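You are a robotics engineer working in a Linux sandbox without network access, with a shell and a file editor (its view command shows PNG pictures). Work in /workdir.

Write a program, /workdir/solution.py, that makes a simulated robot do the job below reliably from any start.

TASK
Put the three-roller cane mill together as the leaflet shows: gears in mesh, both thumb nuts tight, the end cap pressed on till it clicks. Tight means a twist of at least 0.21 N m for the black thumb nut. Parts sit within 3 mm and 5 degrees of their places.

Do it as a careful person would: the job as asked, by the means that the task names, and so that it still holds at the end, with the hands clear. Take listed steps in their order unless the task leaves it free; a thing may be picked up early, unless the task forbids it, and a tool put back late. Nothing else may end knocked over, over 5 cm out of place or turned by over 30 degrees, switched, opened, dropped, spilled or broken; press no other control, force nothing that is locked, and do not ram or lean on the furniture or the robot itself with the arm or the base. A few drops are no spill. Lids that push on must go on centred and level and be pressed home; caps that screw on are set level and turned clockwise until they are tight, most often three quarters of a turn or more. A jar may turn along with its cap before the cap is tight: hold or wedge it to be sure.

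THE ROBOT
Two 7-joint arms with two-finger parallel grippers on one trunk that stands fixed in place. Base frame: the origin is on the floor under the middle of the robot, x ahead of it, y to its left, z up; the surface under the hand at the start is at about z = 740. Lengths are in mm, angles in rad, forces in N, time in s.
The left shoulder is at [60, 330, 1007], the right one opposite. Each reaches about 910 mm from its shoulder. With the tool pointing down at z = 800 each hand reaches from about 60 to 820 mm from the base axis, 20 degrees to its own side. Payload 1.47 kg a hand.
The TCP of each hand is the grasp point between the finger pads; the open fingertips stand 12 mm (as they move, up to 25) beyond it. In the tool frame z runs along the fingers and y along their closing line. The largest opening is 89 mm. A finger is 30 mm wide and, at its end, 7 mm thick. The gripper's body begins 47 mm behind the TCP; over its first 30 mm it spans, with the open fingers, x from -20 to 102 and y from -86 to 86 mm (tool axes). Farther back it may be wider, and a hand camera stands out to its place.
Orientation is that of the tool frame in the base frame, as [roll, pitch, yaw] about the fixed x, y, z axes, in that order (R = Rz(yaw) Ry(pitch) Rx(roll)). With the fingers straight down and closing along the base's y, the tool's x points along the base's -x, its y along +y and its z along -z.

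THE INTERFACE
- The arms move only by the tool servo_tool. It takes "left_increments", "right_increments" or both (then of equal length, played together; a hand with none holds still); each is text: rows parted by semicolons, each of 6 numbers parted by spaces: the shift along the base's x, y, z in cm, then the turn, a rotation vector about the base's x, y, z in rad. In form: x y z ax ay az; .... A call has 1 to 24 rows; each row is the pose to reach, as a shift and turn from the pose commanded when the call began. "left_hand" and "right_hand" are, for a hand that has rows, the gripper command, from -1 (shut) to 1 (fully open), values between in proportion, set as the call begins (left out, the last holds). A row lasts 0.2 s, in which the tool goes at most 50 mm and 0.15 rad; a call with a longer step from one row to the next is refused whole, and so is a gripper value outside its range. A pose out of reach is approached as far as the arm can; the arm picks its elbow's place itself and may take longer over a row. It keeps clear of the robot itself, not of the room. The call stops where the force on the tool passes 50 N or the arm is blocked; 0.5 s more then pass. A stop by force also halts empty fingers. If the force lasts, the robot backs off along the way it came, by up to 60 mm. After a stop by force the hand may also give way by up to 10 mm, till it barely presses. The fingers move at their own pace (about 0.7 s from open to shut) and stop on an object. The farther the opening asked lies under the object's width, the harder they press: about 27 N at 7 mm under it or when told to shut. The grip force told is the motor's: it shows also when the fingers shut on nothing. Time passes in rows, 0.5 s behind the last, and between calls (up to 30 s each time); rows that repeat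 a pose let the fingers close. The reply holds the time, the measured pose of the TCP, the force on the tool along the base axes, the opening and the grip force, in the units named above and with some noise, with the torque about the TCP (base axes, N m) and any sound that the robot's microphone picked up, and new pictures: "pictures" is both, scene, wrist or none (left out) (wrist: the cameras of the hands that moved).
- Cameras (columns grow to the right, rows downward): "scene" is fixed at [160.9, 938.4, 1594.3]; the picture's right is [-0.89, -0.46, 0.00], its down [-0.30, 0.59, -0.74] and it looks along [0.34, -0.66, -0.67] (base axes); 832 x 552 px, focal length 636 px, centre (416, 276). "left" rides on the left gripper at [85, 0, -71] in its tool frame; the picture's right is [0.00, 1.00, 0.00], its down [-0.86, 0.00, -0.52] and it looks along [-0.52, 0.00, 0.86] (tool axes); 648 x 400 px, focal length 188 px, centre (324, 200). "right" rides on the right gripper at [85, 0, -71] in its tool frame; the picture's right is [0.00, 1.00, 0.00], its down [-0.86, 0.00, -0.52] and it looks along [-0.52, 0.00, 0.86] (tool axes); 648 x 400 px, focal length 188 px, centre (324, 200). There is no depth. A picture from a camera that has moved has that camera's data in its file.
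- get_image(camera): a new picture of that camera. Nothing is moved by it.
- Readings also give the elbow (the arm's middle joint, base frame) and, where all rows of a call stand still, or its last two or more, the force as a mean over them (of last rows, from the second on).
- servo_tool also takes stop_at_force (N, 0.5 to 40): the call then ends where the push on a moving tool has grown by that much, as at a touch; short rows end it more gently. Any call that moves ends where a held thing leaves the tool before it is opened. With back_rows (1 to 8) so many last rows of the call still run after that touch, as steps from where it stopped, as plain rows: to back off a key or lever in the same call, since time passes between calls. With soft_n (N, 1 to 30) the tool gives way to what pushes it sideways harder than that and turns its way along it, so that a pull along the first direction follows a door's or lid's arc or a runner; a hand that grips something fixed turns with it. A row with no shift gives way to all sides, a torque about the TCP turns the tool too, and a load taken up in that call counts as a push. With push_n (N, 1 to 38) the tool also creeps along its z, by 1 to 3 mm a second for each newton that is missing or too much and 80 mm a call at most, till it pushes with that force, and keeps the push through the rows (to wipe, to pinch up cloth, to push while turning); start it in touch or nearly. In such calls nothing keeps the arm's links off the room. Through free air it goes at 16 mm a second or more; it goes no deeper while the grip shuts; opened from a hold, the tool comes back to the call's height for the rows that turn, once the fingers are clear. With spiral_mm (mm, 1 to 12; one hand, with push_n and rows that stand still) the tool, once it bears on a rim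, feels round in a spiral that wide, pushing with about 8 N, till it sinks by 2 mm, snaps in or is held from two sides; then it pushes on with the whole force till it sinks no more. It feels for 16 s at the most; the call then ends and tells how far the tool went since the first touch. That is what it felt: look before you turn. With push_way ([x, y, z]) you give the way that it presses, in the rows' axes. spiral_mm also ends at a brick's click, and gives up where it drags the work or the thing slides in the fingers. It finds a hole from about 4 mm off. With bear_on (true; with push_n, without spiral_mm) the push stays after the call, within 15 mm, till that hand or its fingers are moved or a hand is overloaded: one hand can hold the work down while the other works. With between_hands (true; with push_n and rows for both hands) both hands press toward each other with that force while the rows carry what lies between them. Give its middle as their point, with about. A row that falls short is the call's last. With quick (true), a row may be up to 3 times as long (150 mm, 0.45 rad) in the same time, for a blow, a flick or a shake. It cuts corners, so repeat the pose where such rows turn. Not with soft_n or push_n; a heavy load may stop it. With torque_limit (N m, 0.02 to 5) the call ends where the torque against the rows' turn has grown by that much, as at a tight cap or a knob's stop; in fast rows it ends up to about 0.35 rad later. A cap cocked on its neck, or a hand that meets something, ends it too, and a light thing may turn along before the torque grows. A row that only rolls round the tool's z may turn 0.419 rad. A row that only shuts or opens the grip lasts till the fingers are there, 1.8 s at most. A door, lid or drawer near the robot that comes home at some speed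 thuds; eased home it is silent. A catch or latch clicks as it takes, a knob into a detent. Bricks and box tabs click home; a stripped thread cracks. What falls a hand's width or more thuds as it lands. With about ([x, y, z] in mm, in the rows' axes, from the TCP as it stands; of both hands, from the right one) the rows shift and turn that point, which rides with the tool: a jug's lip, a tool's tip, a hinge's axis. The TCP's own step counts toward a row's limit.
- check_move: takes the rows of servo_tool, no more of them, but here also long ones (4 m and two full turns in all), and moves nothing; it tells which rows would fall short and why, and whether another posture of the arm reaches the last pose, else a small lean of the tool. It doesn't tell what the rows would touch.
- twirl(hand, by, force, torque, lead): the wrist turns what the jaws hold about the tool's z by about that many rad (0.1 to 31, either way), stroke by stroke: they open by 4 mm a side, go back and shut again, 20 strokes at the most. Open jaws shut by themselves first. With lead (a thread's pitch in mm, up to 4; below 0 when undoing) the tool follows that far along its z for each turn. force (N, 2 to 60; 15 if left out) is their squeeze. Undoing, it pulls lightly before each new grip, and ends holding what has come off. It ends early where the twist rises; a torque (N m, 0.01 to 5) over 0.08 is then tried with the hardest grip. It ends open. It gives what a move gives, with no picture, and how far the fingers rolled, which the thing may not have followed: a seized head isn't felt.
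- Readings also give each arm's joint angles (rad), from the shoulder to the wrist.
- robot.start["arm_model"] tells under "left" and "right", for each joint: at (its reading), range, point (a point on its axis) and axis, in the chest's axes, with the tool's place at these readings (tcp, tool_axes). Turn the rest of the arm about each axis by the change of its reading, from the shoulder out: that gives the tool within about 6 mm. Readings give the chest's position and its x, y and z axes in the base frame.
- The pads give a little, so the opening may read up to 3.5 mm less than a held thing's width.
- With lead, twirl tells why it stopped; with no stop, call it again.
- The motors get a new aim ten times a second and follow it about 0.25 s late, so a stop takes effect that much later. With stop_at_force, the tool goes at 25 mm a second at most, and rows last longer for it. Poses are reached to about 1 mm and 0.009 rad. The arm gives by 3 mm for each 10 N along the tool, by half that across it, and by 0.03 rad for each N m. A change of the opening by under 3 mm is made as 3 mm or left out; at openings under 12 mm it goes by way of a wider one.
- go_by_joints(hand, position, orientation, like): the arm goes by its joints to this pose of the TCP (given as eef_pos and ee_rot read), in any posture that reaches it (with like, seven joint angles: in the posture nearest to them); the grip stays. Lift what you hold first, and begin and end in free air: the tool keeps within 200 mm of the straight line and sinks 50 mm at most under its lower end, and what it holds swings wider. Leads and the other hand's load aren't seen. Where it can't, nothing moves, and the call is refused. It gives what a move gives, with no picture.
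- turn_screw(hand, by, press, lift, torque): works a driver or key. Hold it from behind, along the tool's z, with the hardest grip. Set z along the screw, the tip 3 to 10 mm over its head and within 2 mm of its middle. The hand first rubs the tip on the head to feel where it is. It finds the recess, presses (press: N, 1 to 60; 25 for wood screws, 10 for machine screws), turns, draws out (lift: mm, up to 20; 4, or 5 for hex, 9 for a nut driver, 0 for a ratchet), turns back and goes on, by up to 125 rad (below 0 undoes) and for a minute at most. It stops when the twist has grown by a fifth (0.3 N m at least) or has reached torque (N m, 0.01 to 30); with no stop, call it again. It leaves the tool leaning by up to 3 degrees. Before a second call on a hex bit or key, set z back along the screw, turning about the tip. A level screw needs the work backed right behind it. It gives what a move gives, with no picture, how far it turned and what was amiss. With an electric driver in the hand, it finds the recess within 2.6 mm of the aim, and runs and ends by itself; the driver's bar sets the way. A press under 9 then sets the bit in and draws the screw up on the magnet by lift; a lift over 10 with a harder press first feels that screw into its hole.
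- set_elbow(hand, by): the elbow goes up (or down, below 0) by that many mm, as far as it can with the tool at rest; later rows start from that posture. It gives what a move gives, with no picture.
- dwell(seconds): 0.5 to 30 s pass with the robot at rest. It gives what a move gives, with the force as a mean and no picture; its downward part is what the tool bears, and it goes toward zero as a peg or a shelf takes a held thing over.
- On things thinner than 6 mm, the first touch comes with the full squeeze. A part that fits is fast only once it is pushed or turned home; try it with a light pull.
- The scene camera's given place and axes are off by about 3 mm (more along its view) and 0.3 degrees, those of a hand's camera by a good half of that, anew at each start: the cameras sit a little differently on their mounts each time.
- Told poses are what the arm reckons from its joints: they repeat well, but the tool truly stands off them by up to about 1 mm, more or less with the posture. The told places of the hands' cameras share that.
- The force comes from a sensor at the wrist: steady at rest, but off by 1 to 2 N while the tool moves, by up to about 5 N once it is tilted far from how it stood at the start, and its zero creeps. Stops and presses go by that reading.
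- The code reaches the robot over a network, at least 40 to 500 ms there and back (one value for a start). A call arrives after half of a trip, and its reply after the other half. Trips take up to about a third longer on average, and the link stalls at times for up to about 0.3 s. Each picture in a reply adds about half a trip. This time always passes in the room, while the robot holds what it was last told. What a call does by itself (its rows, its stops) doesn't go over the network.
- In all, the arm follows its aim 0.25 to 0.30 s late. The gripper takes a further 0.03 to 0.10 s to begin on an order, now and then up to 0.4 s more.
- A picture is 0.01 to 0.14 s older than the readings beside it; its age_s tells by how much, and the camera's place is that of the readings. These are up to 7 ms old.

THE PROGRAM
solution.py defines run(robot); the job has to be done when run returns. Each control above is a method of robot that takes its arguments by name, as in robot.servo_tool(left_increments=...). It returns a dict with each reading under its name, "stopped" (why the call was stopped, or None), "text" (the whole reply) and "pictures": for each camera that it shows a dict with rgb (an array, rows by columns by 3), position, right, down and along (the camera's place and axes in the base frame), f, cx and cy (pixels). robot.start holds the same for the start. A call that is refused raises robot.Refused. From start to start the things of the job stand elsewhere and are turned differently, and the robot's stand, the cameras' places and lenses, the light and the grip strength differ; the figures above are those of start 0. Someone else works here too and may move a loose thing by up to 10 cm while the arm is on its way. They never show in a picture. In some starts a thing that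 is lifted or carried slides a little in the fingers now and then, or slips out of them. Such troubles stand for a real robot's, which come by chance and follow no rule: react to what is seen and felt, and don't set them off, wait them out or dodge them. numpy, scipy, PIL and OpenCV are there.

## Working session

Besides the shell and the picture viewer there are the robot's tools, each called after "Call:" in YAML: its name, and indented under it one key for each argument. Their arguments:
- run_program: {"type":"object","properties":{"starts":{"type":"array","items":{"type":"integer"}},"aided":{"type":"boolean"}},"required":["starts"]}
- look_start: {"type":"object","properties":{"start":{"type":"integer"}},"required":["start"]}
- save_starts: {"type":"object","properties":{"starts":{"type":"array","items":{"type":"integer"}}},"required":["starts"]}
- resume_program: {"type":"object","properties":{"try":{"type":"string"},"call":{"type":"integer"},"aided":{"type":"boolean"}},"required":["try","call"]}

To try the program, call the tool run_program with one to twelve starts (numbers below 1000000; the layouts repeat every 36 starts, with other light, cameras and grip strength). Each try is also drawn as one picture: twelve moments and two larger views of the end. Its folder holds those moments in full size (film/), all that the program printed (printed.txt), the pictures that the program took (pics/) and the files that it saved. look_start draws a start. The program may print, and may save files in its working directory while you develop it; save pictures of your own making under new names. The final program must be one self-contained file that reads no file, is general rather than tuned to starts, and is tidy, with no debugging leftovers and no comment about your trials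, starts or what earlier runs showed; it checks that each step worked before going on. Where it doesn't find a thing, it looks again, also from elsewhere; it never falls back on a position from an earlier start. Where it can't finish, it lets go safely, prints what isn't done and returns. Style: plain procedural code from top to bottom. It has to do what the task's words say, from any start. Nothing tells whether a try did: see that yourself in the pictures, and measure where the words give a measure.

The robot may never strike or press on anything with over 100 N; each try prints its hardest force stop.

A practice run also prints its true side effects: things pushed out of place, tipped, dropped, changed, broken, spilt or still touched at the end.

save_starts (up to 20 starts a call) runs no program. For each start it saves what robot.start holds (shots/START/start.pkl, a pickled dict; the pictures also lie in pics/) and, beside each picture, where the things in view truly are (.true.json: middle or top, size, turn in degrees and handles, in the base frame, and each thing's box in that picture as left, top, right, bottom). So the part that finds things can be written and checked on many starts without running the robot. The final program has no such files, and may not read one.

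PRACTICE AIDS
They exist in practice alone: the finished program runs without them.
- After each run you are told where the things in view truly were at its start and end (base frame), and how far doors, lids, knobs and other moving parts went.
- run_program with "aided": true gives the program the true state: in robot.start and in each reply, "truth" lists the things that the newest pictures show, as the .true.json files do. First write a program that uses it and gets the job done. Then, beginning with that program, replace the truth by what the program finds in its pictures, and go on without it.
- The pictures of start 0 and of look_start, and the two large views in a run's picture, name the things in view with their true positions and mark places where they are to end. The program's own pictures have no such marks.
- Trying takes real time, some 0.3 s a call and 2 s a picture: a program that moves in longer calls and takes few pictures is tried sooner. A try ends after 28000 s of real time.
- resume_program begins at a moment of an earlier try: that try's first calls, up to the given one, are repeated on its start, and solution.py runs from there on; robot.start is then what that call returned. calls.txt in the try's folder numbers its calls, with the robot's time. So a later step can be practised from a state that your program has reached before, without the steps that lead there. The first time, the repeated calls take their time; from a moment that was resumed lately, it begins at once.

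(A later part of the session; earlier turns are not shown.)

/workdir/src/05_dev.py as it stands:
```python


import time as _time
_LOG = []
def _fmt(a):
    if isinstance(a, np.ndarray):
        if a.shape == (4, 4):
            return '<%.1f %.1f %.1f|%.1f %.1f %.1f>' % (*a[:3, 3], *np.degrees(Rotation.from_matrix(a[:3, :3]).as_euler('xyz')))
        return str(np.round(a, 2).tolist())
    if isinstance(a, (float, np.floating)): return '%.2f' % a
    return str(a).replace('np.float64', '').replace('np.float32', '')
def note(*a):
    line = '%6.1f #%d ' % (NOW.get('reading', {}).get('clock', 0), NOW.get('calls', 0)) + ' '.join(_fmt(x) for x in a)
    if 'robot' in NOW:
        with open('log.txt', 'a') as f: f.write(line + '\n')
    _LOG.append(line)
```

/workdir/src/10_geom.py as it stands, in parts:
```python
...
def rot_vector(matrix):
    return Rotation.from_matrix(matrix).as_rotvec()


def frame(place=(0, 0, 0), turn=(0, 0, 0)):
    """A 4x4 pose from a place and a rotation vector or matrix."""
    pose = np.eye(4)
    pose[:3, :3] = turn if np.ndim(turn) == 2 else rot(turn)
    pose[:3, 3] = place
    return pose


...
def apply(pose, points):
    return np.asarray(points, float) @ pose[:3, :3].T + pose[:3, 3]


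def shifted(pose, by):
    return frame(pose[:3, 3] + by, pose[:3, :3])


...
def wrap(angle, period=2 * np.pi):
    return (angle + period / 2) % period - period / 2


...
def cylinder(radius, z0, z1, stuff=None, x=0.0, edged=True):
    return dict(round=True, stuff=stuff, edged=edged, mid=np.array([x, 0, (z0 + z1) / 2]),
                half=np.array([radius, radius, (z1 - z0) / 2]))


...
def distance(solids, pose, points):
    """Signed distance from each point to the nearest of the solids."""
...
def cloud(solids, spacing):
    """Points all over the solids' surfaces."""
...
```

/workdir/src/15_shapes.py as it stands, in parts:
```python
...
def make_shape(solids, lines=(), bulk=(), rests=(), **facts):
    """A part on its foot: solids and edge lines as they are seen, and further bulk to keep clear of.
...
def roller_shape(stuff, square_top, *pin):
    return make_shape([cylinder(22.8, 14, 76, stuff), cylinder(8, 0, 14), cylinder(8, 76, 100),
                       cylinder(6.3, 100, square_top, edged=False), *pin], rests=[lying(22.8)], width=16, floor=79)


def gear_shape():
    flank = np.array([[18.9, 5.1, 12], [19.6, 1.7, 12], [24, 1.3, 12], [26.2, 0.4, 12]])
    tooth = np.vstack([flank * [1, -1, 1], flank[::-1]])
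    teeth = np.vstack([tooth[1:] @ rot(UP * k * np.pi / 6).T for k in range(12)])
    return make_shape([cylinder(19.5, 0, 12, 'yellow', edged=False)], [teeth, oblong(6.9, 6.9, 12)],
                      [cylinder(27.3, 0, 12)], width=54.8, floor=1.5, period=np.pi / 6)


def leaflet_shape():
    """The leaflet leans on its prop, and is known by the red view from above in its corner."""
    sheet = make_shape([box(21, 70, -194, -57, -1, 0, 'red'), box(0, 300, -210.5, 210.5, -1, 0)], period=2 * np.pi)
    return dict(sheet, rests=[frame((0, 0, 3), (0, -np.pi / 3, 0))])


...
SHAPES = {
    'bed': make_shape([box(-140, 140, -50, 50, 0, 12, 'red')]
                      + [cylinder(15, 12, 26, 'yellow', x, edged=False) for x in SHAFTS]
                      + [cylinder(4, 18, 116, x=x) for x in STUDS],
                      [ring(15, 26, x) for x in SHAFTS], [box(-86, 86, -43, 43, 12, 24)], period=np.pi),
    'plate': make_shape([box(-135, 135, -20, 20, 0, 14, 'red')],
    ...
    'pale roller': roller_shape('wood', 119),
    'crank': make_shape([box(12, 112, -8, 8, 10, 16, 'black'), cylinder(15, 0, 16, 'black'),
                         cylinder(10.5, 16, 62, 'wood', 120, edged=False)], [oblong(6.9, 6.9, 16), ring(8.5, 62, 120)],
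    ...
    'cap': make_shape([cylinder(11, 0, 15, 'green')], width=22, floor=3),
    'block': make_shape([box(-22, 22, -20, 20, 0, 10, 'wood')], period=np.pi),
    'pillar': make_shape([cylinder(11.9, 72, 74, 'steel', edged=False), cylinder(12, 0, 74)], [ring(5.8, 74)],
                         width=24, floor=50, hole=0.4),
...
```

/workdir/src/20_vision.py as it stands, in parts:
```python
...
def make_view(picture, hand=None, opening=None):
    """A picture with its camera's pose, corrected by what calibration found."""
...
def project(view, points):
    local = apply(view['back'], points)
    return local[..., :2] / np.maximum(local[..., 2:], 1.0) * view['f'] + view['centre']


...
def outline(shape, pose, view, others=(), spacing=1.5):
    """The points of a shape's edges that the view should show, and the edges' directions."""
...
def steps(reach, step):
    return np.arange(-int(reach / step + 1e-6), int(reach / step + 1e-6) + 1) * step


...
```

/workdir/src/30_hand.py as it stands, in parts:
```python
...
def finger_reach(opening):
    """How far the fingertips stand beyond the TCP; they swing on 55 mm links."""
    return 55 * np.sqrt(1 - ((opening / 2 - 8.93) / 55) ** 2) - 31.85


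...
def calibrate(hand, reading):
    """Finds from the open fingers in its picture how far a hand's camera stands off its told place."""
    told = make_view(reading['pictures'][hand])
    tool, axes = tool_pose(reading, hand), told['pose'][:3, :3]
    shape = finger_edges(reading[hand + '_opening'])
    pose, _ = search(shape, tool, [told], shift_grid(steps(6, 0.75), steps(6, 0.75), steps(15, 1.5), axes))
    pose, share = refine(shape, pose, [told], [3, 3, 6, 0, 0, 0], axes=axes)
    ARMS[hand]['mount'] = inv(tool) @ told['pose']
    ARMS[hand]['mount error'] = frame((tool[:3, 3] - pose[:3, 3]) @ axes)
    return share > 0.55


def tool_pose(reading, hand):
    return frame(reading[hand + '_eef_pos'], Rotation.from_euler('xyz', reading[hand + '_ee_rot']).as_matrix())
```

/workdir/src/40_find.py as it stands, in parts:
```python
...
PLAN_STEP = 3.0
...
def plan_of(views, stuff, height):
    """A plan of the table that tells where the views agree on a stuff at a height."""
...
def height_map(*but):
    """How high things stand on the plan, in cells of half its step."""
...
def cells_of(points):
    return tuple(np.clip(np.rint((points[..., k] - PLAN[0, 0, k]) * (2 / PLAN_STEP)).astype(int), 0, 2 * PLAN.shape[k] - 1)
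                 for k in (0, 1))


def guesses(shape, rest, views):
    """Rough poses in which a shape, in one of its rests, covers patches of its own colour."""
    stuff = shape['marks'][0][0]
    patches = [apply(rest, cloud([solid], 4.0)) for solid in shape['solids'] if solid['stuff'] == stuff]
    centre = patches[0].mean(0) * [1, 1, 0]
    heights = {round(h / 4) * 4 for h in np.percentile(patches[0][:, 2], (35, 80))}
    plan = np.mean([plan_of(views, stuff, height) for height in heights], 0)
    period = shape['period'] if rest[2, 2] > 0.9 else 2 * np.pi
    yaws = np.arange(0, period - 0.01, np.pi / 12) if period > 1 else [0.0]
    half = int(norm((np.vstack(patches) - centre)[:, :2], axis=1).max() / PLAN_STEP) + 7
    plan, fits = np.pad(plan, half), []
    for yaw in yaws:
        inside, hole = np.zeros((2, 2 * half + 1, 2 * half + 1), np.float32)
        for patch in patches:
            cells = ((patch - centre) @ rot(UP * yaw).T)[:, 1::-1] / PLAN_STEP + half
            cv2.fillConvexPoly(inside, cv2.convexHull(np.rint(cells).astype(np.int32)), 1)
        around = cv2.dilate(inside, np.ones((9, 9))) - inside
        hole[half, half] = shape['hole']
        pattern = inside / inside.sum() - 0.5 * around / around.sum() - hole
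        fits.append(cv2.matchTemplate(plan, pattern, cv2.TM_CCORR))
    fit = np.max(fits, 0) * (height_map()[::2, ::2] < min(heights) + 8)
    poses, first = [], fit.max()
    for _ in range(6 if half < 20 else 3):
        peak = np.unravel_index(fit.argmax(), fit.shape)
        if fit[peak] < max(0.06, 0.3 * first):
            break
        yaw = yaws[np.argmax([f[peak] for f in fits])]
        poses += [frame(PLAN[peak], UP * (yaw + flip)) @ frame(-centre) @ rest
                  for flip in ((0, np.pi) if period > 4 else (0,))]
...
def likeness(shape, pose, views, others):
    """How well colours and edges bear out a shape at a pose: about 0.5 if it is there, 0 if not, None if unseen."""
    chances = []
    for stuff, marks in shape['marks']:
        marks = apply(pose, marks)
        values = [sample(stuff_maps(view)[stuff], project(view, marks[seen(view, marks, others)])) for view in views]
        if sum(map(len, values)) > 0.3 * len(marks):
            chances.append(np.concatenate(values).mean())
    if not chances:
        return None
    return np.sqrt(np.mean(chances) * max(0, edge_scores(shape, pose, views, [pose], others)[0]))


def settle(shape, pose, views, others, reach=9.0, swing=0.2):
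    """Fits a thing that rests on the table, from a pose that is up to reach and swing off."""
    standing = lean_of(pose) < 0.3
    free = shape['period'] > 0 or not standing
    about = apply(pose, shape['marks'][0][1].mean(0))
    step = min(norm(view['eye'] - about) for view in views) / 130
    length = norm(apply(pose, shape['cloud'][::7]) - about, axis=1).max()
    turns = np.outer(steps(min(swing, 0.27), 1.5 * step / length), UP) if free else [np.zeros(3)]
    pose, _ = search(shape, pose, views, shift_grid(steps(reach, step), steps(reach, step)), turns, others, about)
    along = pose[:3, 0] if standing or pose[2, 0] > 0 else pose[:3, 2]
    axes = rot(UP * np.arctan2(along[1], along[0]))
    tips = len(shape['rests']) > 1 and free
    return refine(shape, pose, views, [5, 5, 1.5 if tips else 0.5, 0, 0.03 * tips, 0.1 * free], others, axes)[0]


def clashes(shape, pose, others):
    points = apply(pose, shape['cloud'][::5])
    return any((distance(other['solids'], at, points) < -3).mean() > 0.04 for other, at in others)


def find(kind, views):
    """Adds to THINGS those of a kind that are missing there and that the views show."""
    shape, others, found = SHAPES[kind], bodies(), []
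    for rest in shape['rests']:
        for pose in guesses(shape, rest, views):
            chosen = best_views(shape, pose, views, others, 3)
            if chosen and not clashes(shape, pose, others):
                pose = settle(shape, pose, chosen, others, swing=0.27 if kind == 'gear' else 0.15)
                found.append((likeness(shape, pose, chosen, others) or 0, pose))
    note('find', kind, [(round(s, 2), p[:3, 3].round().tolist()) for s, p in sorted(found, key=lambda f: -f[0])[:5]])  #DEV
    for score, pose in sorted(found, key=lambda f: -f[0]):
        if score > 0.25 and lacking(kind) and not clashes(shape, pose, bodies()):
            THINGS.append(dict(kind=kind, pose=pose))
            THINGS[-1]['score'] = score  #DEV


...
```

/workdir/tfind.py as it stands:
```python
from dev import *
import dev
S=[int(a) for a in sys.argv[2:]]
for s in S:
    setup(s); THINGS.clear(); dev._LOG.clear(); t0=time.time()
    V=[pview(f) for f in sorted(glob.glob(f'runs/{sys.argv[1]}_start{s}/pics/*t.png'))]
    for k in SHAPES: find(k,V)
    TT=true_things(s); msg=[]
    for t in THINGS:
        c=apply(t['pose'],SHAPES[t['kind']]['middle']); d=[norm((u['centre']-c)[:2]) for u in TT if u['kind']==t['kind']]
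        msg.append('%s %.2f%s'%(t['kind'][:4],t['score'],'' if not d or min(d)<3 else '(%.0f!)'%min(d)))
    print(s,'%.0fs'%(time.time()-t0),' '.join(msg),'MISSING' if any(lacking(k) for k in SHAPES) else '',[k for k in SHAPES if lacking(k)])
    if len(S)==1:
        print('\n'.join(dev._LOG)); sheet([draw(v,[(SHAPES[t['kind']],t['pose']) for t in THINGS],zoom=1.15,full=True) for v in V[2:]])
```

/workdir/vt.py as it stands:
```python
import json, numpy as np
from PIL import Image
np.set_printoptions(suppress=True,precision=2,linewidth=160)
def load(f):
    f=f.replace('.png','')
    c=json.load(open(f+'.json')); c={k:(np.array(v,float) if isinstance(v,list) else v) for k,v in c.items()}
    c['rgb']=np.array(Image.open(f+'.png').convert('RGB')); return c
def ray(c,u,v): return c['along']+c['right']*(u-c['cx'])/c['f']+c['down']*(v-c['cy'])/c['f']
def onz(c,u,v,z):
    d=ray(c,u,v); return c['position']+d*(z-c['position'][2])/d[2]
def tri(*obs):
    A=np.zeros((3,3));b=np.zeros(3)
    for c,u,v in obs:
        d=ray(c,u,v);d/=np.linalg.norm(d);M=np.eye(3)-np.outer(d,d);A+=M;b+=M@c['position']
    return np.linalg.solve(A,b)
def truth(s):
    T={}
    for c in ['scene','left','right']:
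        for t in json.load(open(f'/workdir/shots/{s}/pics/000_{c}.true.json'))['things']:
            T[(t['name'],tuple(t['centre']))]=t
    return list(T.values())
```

View /workdir/v/m.png

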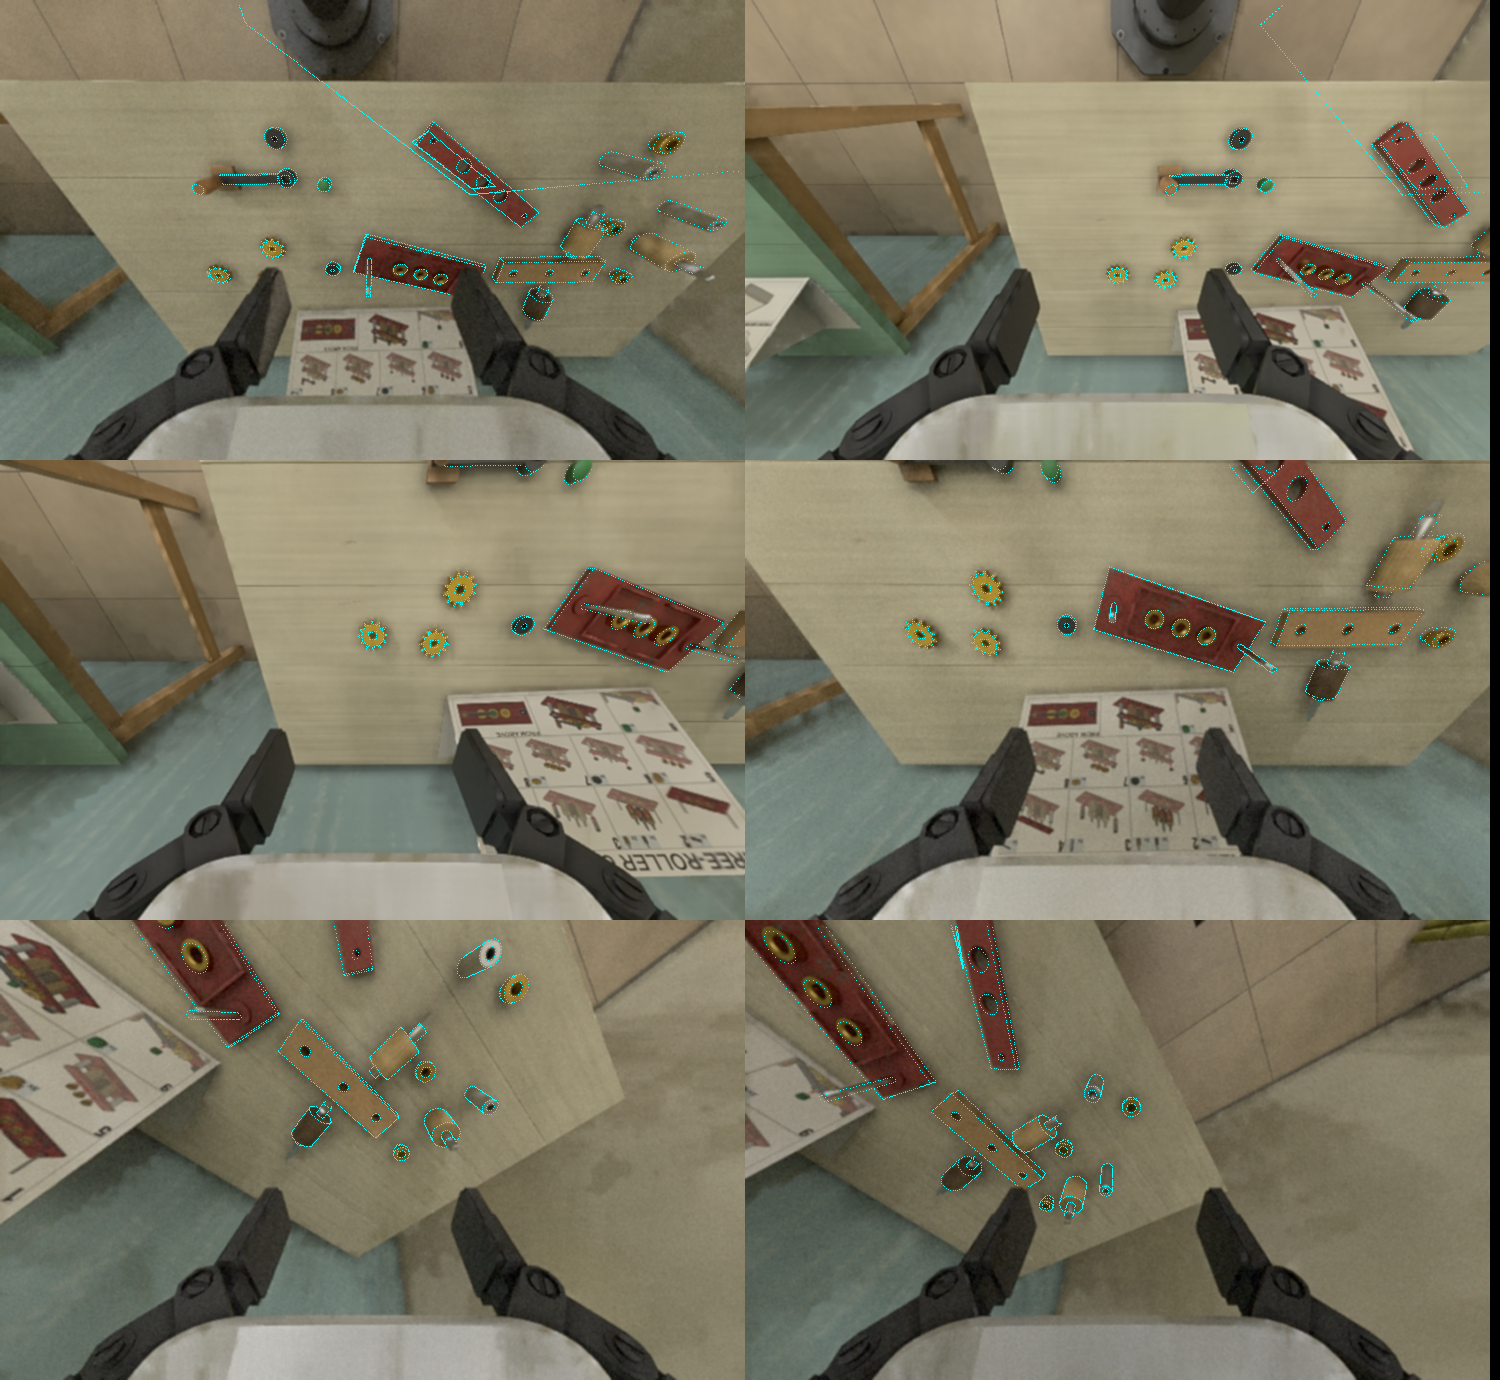

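```bash
cd /workdir && python - <<'EOF'
s=open('src/15_shapes.py').read()
s=s.replace("cylinder(6.3, 100, square_top, edged=False)","cylinder(6.3, 100, square_top, 'steel', edged=False)").replace("box(0, 300, -210.5, 210.5, -1, 0)","box(0, 300, -210.5, 210.5, -1, 0, 'steel')")
blk="    'block': make_shape([box(-22, 22, -20, 20, 0, 10, 'wood')], period=np.pi),\n"
s=s.replace(blk,"").replace("    'crank':",blk+"    'crank':")
open('src/15_shapes.py','w').write(s)
s=open('src/40_find.py').read()
s=s.replace("    plan = np.mean([plan_of(views, stuff, height) for height in heights], 0)\n","    free = height_map()[::2, ::2] == 0\n    plan = np.mean([plan_of(views, stuff, height) for height in heights], 0) * free\n")
s=s.replace("np.max(fits, 0) * (height_map()[::2, ::2] < min(heights) + 8)","np.max(fits, 0) * free")
s=s.replace('''    if not chances:
        return None
    return np.sqrt(np.mean(chances) * max(0, edge''','''        elif not chances:
            return None
    return np.sqrt(chances[0] * (0.5 + 0.5 * np.mean(chances[1:] or [1])) * max(0, edge''')
open('src/40_find.py','w').write(s)
EOF
python tfind.py 005 0 1 2 3 4 5 > v/o1.txt & python tfind.py 005 6 7 8 9 10 11 > v/o2.txt; wait; cat v/o1.txt v/o2.txt; python tfind.py 005 10 | cut -c1-250 | grep roller;python tfind.py 005 4 | cut -c1-250 | grep roller
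```

```text
0 13s bed 0.72 plat 0.83 leaf 0.63 rack 0.71 dark 0.54 pale 0.54 pale 0.50 bloc 0.63 cran 0.53 gear 0.49 gear 0.38 gear 0.34 bush 0.80 bush 0.79 bush 0.77 nut 0.80 nut 0.79 cap 0.79 pill 0.60 pill 0.48  []
1 12s bed 0.70 plat 0.84 leaf 0.65 rack 0.64 dark 0.45 pale 0.49 pale 0.44 bloc 0.64 cran 0.58 gear 0.44 gear 0.39 gear 0.35 bush 0.77 bush 0.76 bush 0.75 nut 0.78 nut 0.77 cap 0.82 pill 0.58 pill 0.52  []
2 13s bed 0.73 plat 0.85 leaf 0.68 rack 0.70 dark 0.54 pale 0.53 pale 0.47 bloc 0.67 cran 0.56 gear 0.36 gear 0.36 gear 0.29 bush 0.79 bush 0.78 bush 0.72 nut 0.75 nut 0.73 cap 0.83 pill 0.56 pill 0.48  []
3 13s bed 0.74 plat 0.85 leaf 0.67 rack 0.71 dark 0.50 pale 0.48 pale 0.44 bloc 0.63 cran 0.55 gear 0.42 gear 0.39 gear 0.34 bush 0.81 bush 0.81 bush 0.78 nut 0.80 nut 0.78 cap 0.83 pill 0.54 pill 0.53  []
4 13s bed 0.70 plat 0.80 leaf 0.66 rack 0.67 dark 0.49 pale 0.52(3!) pale 0.52(3!) bloc 0.63 cran 0.52 gear 0.41 gear 0.41 gear 0.32 bush 0.83 bush 0.78 bush 0.76 nut 0.79 nut 0.73 cap 0.82 pill 0.56 pill 0.40  []
5 12s bed 0.72 plat 0.82 leaf 0.68 rack 0.64 dark 0.49 pale 0.50 pale 0.45 bloc 0.33 cran 0.58 gear 0.44 gear 0.37 gear 0.35 bush 0.76 bush 0.75 bush 0.69 nut 0.81 nut 0.70 cap 0.82 pill 0.59 pill 0.57  []
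6 13s bed 0.71 plat 0.84 leaf 0.69 rack 0.70 dark 0.57 pale 0.46 pale 0.46 bloc 0.42 cran 0.53 gear 0.49 gear 0.47 gear 0.41 bush 0.79 bush 0.79 bush 0.78 nut 0.79 nut 0.77 cap 0.84 pill 0.55 pill 0.48  []
7 12s bed 0.72 plat 0.82 leaf 0.62 rack 0.67 dark 0.55 pale 0.48(3!) pale 0.45 bloc 0.57 cran 0.57 gear 0.38 gear 0.32 gear 0.27 bush 0.77 bush 0.75 bush 0.73 nut 0.81 nut 0.77 cap 0.83 pill 0.56 pill 0.54  []
8 13s bed 0.74 plat 0.83 leaf 0.66 rack 0.68 dark 0.57 pale 0.49 pale 0.45 bloc 0.65 cran 0.56 gear 0.51 gear 0.45 gear 0.44 bush 0.81 bush 0.81 bush 0.80 nut 0.79 nut 0.78 cap 0.79 pill 0.56 pill 0.50  []
9 12s bed 0.73 plat 0.83 leaf 0.62 rack 0.71 dark 0.54 pale 0.52 pale 0.47 bloc 0.64 cran 0.56 gear 0.55 gear 0.45 gear 0.44 bush 0.77 bush 0.77 nut 0.81 nut 0.72 cap 0.80 pill 0.60 pill 0.54 MISSING ['bush']
10 12s bed 0.67 plat 0.81 leaf 0.47 rack 0.62 dark 0.44(3!) pale 0.48 pale 0.40 bloc 0.34 cran 0.60 gear 0.39 gear 0.39 gear 0.37 bush 0.78 bush 0.74 bush 0.68 nut 0.79 nut 0.76 cap 0.80 pill 0.51 pill 0.47  []
11 12s bed 0.75 plat 0.82 leaf 0.65 rack 0.69 dark 0.51 pale 0.45(4!) pale 0.44(3!) bloc 0.57 cran 0.55 gear 0.37 gear 0.32 gear 0.29 bush 0.77(3!) bush 0.77(4!) bush 0.73(4!) nut 0.81 nut 0.65 cap 0.71 pill 0.55 pill 0.50(3!)  []
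   0.0 #0 find dark roller [((0.44), [696.0, 549.0, 765.0]), ((0.41), [786.0, 558.0, 765.0]), ((0.3), [726.0, 552.0, 740.0]), ((0.26), [717.0, 551.0, 740.0]), ((0.26), [731.0, 552.0, 765.0])]
   0.0 #0 find pale roller [((0.48), [566.0, 710.0, 740.0]), ((0.4), [593.0, 566.0, 764.0]), ((0.31), [504.0, 567.0, 764.0]), ((0.24), [561.0, 699.0, 740.0]), ((0.2), [562.0, 679.0, 763.0])]
   0.0 #0 find dark roller [((0.49), [486.0, 388.0, 739.0]), ((0.21), [457.0, 408.0, 764.0]), ((0.18), [475.0, 375.0, 740.0]), ((0.18), [531.0, 355.0, 763.0]), ((0.16), [314.0, -63.0, 759.0])]
   0.0 #0 find pale roller [((0.52), [821.0, 507.0, 740.0]), ((0.52), [821.0, 507.0, 740.0]), ((0.47), [579.0, 491.0, 763.0]), ((0.34), [490.0, 484.0, 762.0]), ((0.28), [794.0, 507.0, 765.0])]
```

```bash
cd /workdir && python - <<'EOF'
s=open('src/40_find.py').read()
s=s.replace('''    points = apply(pose, shape['cloud'][::5])
    return any((distance(other['solids'], at, points) < -3).mean() > 0.04 for other, at in others)''','''    points = apply(pose, np.vstack([marks for _, marks in shape['marks']]))
    return any((distance(other['solids'], at, points) < -0.5).mean() > 0.08 for other, at in others)''')
s=s.replace("yaws = np.arange(0, period - 0.01, np.pi / 12) if period > 1 else [0.0]","yaws = np.arange(0, period - 0.01, np.pi / 12) if period > 2 else [0.0]")
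s=s.replace("pose = settle(shape, pose, chosen, others, swing=0.27 if kind == 'gear' else 0.15)","pose = settle(shape, pose, chosen, others)")
s=s.replace("reach=9.0, swing=0.2):","reach=9.0, swing=0.15):")
s=s.replace("    turns = np.outer(steps(min(swing, 0.27), 1.5 * step / length), UP) if free else [np.zeros(3)]\n","    swing = np.pi / 4 if 0 < shape['period'] < 2 else swing\n    turns = np.outer(steps(swing * free, 1.5 * step / length), UP)\n")
open('src/40_find.py','w').write(s)
s=open('src/15_shapes.py').read()
s=s.replace("period=np.pi / 6","period=np.pi / 2")
open('src/15_shapes.py','w').write(s)
EOF
cat >> src/30_hand.py <<'EOF'


def hand_cloud(opening):
    """Points all over a hand, in the tool frame."""
    tip, fingers, links = finger_reach(opening) + 1, [], []
    for s in (1, -1):
        y = s * opening / 2
        fingers += [box(-15, 15, y, y + s * 8, tip - 14, tip)]
        links += [box(-15, 15, y, y + s * 13, tip - 45, tip - 13), box(-18, 18, y, y + s * 42, tip - 70, tip - 33)]
    body = [box(-24, 24, -66, 66, -77, -44), box(20, 85, -8, 8, -125, -75), box(65, 110, -18, 18, -115, -54)]
    wrist = [box(-40, 40, -66, 66, -150, -77), cylinder(52, -300, -150)]
    return np.vstack([cloud(fingers, 4.5), cloud(links + body, 9), cloud(wrist, 16)])


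def hand_turn(yaw, tilt=0.0):
    """The fingers point down, or by tilt toward yaw; the camera is on the side of yaw."""
    return rot(UP * yaw) @ rot((0, -tilt, 0)) @ np.diag([1.0, -1, -1])
EOF
cat > src/50_move.py <<'EOF'


# ---------------------------------------------------------------- moving the arms

def learn_arm(hand, start):
    model, chest = start['arm_model'][hand], np.array(start['chest position'])
    axes = np.array(model['axis'], float)
    ARMS[hand] = dict(at=np.array(model['at']), limits=np.array(model['range']), points=model['point'] + chest,
                      axes=axes / norm(axes, axis=1, keepdims=True), held=None,
                      tool=frame(model['tcp'] + chest, np.array(model['tool_axes']).T))
    ARMS[hand]['shoulder'] = ARMS[hand]['points'][0]


def forward(hand, joints):
    """The tool's poses for rows of joint angles, and the joints' places and axes."""
    arm, places, axes = ARMS[hand], [], []
    poses = np.tile(np.eye(4), (len(joints), 1, 1))
    for point, axis, angles in zip(arm['points'], arm['axes'], (joints - arm['at']).T):
        places.append(poses[:, :3, :3] @ point + poses[:, :3, 3])
        axes.append(poses[:, :3, :3] @ axis)
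        step = np.tile(np.eye(4), (len(joints), 1, 1))
        step[:, :3, :3] = Rotation.from_rotvec(np.outer(angles, axis)).as_matrix()
        step[:, :3, 3] = point - step[:, :3, :3] @ point
        poses = poses @ step
    return poses @ arm['tool'], np.stack(places, 1), np.stack(axes, 1)


def solve_joints(hand, poses):
    """Joint angles for tool poses, with the elbow straight above the arm; nan where there are none."""
    arm, poses = ARMS[hand], np.array(poses)
    way = poses[:, :3, 3] - 247 * poses[:, :3, 2] - arm['shoulder']
    joints = np.tile([0, 0.3, 0, 1.5, 0, 1.2, 0], (len(poses), 1))
    joints[:, 0] = np.arctan2(way[:, 1], way[:, 0]) * arm['axes'][0, 2]
    now, _, axes = forward(hand, joints)
    twist = now[:, :3, :3].transpose(0, 2, 1) @ poses[:, :3, :3]
    joints[:, 6] = np.arctan2(twist[:, 1, 0] - twist[:, 0, 1], twist[:, 0, 0] + twist[:, 1, 1]) * (axes[0, 6] @ now[0, :3, 2])
    for _ in range(16):
        now, places, axes = forward(hand, joints)
        error = np.c_[(poses - now)[:, :3, 3] / 300, np.cross(now[:, :3, :3], poses[:, :3, :3], axis=1).sum(2) / 2]
        moves = np.concatenate([np.cross(axes, now[:, None, :3, 3] - places) / 300, axes], 2)
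        moves[:, 2] = 0
        change = (moves @ np.linalg.solve(moves.transpose(0, 2, 1) @ moves + 2e-3 * np.eye(6), error[..., None]))[..., 0]
        joints += change / np.maximum(1, np.abs(change).max(1, keepdims=True) / 0.4)
        joints[:, :6] = np.clip(joints[:, :6], arm['limits'][:6, 0] + 0.04, arm['limits'][:6, 1] - 0.04)
    joints[:, 6] = wrap(joints[:, 6])
    joints[np.abs(error).max(1) > 3e-3] = np.nan
    return joints


def spare_reach(hand, poses):
    """How much farther from the shoulder the wrist could be."""
    way, along = poses[..., :3, 3] - 247 * poses[..., :3, 2] - ARMS[hand]['shoulder'], poses[..., :3, 2]
    ahead = (way * along).sum(-1)
    return 642 - np.hypot(np.sqrt((way * way).sum(-1) - ahead ** 2) - 76, ahead)


def raised(hand, pose, height):
    """The pose at another height, drawn toward the shoulder as far as the arm's reach demands."""
    pose = shifted(pose, UP * (height - pose[2, 3]))
    inward = (ARMS[hand]['shoulder'] - pose[:3, 3]) * [1, 1, 0]
    for _ in range(100):
        if spare_reach(hand, pose) < 0:
            pose = shifted(pose, 3 * inward / norm(inward))
    return pose


def grown(heights, margin):
    size = 2 * round(margin * 2 / PLAN_STEP) + 1
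    return cv2.dilate(heights, cv2.getStructuringElement(cv2.MORPH_ELLIPSE, (size, size)))


def clearance(points, poses, heights):
    """For each pose, how high the points that ride with it stay over a height map."""
    result = []
    for k in range(0, len(poses), 100):
        some = np.array(poses[k:k + 100])
        moved = points @ some[:, :3, :3].transpose(0, 2, 1) + some[:, None, :3, 3]
        result.append((moved[..., 2] - TABLE - heights[cells_of(moved)]).min(1))
    return np.concatenate(result)


def act(control, **arguments):
    NOW['reading'] = getattr(NOW['robot'], control)(**arguments)
    NOW['calls'] = NOW.get('calls', 0) + 1  #DEV
    return NOW['reading']


def tool(hand):
    return tool_pose(NOW['reading'], hand)


def gap(hand):
    return NOW['reading'][hand + '_opening']


def laden_cloud(hand):
    """Points all over a hand and what it holds."""
    held = ARMS[hand]['held']
    return np.vstack([hand_cloud(gap(hand))] + ([apply(held['grip'], SHAPES[held['kind']]['cloud'][::3])] if held else []))


def follow(hand, poses, step=45.0, opening=None, **options):
    """Leads the tool through poses, step mm a row at the most. Returns why it was stopped, or None."""
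    path = [tool(hand)]
    for pose in poses:
        last = path[-1]
        shift, turn = (pose - last)[:3, 3], rot_vector(pose[:3, :3] @ last[:3, :3].T)
        count = int(max(norm(shift) / step, norm(turn) / 0.125)) + 1
        path += [frame(last[:3, 3] + shift * k / count, rot(turn * k / count) @ last[:3, :3]) for k in range(1, count + 1)]
    if opening is not None:
        options[hand + '_hand'] = float(np.clip(2 * opening / FULL_OPENING - 1, -1, 1))
    for k in range(0, len(path) - 1, 24):
        rows = [np.r_[(pose - path[k])[:3, 3] / 10, rot_vector(pose[:3, :3] @ path[k][:3, :3].T)] for pose in path[k + 1:k + 25]]
        options[hand + '_increments'] = '; '.join(' '.join('%.4f' % value for value in row) for row in rows)
        stopped = act('servo_tool', **options)['stopped']
        if stopped:
            break
    note('  follow', hand, len(path) - 1, tool(hand), 'err', (tool(hand) - path[-1])[:3, 3], 'F', NOW['reading'][hand + '_force'], 'op', gap(hand), NOW['reading'][hand + '_gripper_force'], 'q', np.round(NOW['reading'][hand + '_joint angles'], 1), stopped or '', extra_text())  #DEV
    return stopped


def set_fingers(hand, opening):
    follow(hand, [tool(hand)], opening=opening)


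def travel(hand, goal, opening=None):
    """Goes up, across at a height that clears everything, and down to a pose in free air."""
    start, points = tool(hand), laden_cloud(hand)
    if opening is not None:
        points = np.vstack([points, hand_cloud(opening)])
    heights = grown(height_map(), 20)
    for level in np.arange(min(start[2, 3], goal[2, 3]), 1200, 20):
        legs = [[raised(hand, pose, z) for z in np.linspace(pose[2, 3], level, int((level - pose[2, 3]) / 45) + 2)]
                if level > pose[2, 3] else [pose] for pose in (start, goal)]
        ends = solve_joints(hand, [legs[0][-1], legs[1][-1]])
        if np.isnan(ends).any():
            continue
        roll = NOW['reading'][hand + '_joint angles'][6]
        ends[0, 6] = roll + wrap(ends[0, 6] - roll)
        across = forward(hand, np.linspace(*ends, 41))[0]
        if clearance(points, across, heights).min() > 15:
            break
    else:
        raise RuntimeError('the %s arm finds no way' % hand)
    moves = np.diff(across, axis=0)
    count = int(40 * max(norm(moves[:, :3, 3], axis=1).max() / 44, norm(moves[:, :3, :3], axis=(1, 2)).max() / 0.17)) + 1
    across = list(forward(hand, np.linspace(*ends, count + 1))[0][1:-1])
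    up = legs[0][1:] + legs[0][1:][-1:]
    down = legs[1][1:][-1:] + legs[1][::-1] + [goal]
    if follow(hand, up + across + down, opening=opening):
        raise RuntimeError('the %s arm was stopped on its way' % hand)
    if not arrived(hand, goal):
        raise RuntimeError('the %s arm fell short' % hand)


def arrived(hand, goal):
    miss = inv(goal) @ tool(hand)
    return norm(miss[:3, 3]) < 5 and norm(rot_vector(miss[:3, :3])) < 0.04


def look(hand):
    picture = NOW['robot'].get_image(camera=hand)['pictures'][hand]
    NOW['calls'] = NOW.get('calls', 0) + 1  #DEV
    view = make_view(picture, hand, gap(hand))
    view['name'] = '%03d_%s' % (NOW['calls'], hand)  #DEV
    held = ARMS[hand]['held']
    if held:
        view['hand'].append((SHAPES[held['kind']], view['tool'] @ held['grip']))
    dev_view(view, hand)  #DEV
    return view


def outward(hand, place):
    way = place - ARMS[hand]['shoulder']
    return np.arctan2(way[1], way[0])


def park(hand):
    side = np.sign(ARMS[hand]['shoulder'][1])
    place = ARMS[hand]['shoulder'] + [290, 200 * side, 60]
    if norm(tool(hand)[:3, 3] - place) > 30:
        travel(hand, frame(place, hand_turn(outward(hand, place))))
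EOF
cat >> src/05_dev.py <<'EOF'

import pickle as _pickle, re as _re
def extra_text():
    t = NOW['reading']['text']
    return ' | '.join(l for l in t.split('\n') if l and not _re.match(r'(clock|left|right|chest|stopped)', l))[:400]
def dev_view(view, hand):
    with open('views.pkl', 'ab') as f:
        _pickle.dump(dict(name=view['name'], hand=hand, opening=gap(hand), held=ARMS[hand]['held'], things=THINGS,
                          mount=ARMS[hand]['mount'], error=ARMS[hand]['mount error']), f)
def dev_draw(tag, view, items, zoom=3, pad=25):
    P = np.vstack([project(view, outline(s, p, view)[0]) for s, p in items] + [np.zeros((0, 2))])
    if not len(P): return
    lo = np.maximum(P.min(0) - pad, 0).astype(int); hi = np.minimum(P.max(0) + pad, view['size']).astype(int)
    im = (255 * (np.clip(view['image'][lo[1]:hi[1], lo[0]:hi[0]], 0, 255) / 255) ** .75).astype(np.uint8)
    z = min(zoom, 740 / im.shape[1], 500 / im.shape[0]); im = cv2.resize(im, None, fx=z, fy=z, interpolation=cv2.INTER_CUBIC)
    for p in P:
        q = np.maximum(np.round((p - lo + .5) * z - .5).astype(int), 0); im[q[1]:q[1] + 1 + (z > 2.5), q[0]:q[0] + 1 + (z > 2.5)] = (0, 255, 255)
    cv2.putText(im, view['name'][:3] + ' ' + tag, (2, 12), 0, .45, (255, 255, 255))
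    cv2.imwrite('fit_%s_%s.jpg' % (view['name'], tag.replace(' ', '_')), im[..., ::-1], [1, 92])
EOF
cat > t.py <<'EOF'
from dev import *
st=pickle.load(open('shots/0/start.pkl','rb'))
for h in HANDS: learn_arm(h,st)
for h in HANDS:
  sg=1 if h=='left' else -1
  for z in (765,850,950,1050):
    for tilt in (0,.35,.7,-.7):
        r=np.arange(150,900,5.)
        P=np.array([frame((60+x*np.cos(.4),sg*330-sg*x*np.sin(.4),z),hand_turn(-sg*.4+.3,tilt)) for x in r]); t=time.time()
        q=solve_joints(h,P); ok=~np.isnan(q[:,0]); sp=spare_reach(h,P)>0
        print(h,z,tilt,r[ok].min(),r[ok].max(),'holes',(~ok[(r>r[ok].min())&(r<r[ok].max())]).sum(),'spare',r[sp].max(),q[sp&ok][-1],'%.2f'%(time.time()-t))
  break
print(len(hand_cloud(40)),{k:len(v['cloud']) for k,v in SHAPES.items()})
EOF
python t.py
```

```text
left 765 0 225.0 725.0 holes 0 spare 715.0 [ 0.4   1.2   0.    0.75 -0.    1.19  0.3 ] 0.02
left 765 0.35 235.0 800.0 holes 0 spare 790.0 [ 0.42  1.25  0.    0.76 -0.15  0.8   0.41] 0.03
left 765 0.7 250.0 850.0 holes 0 spare 845.0 [ 0.42  1.38  0.    0.68 -0.49  0.45  0.69] 0.04
left 765 -0.7 150.0 555.0 holes 0 spare 545.0 [0.33 1.22 0.   0.74 0.15 1.87 0.22] 0.03
left 850 0 195.0 720.0 holes 0 spare 710.0 [ 0.4   1.07  0.    0.73 -0.    1.34  0.3 ] 0.03
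left 850 0.35 290.0 800.0 holes 0 spare 790.0 [ 0.43  1.13  0.    0.74 -0.14  0.94  0.39] 0.02
left 850 0.7 295.0 860.0 holes 0 spare 850.0 [ 0.43  1.23  0.    0.73 -0.41  0.55  0.61] 0.02
left 850 -0.7 150.0 550.0 holes 0 spare 540.0 [0.33 1.08 0.   0.75 0.16 2.   0.24] 0.02
left 950 0 150.0 695.0 holes 0 spare 685.0 [ 0.4   0.89  0.    0.77 -0.    1.48  0.3 ] 0.02
left 950 0.35 150.0 785.0 holes 0 spare 775.0 [ 0.43  0.98  0.    0.72 -0.12  1.11  0.37] 0.02
left 950 0.7 150.0 855.0 holes 33 spare 845.0 [ 0.44  1.08  0.    0.72 -0.34  0.7   0.53] 0.02
left 950 -0.7 150.0 530.0 holes 0 spare 520.0 [0.32 0.93 0.   0.74 0.17 2.16 0.26] 0.02
left 1050 0 150.0 655.0 holes 0 spare 645.0 [ 0.4   0.73  0.    0.76 -0.    1.65  0.3 ] 0.02
left 1050 0.35 150.0 750.0 holes 0 spare 740.0 [ 0.43  0.8   0.    0.76 -0.12  1.26  0.35] 0.02
left 1050 0.7 150.0 830.0 holes 0 spare 825.0 [ 0.45  0.94  0.    0.69 -0.29  0.86  0.47] 0.02
left 1050 -0.7 150.0 490.0 holes 0 spare 480.0 [0.31 0.75 0.   0.76 0.18 2.31 0.29] 0.02
2000 {'bed': 14134, 'plate': 3600, 'leaflet': 30660, 'rack': 4440, 'dark roller': 2682, 'pale roller': 2534, 'block': 654, 'crank': 1800, 'gear': 1778, 'bush': 710, 'nut': 614, 'cap': 322, 'pillar': 1226}
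```

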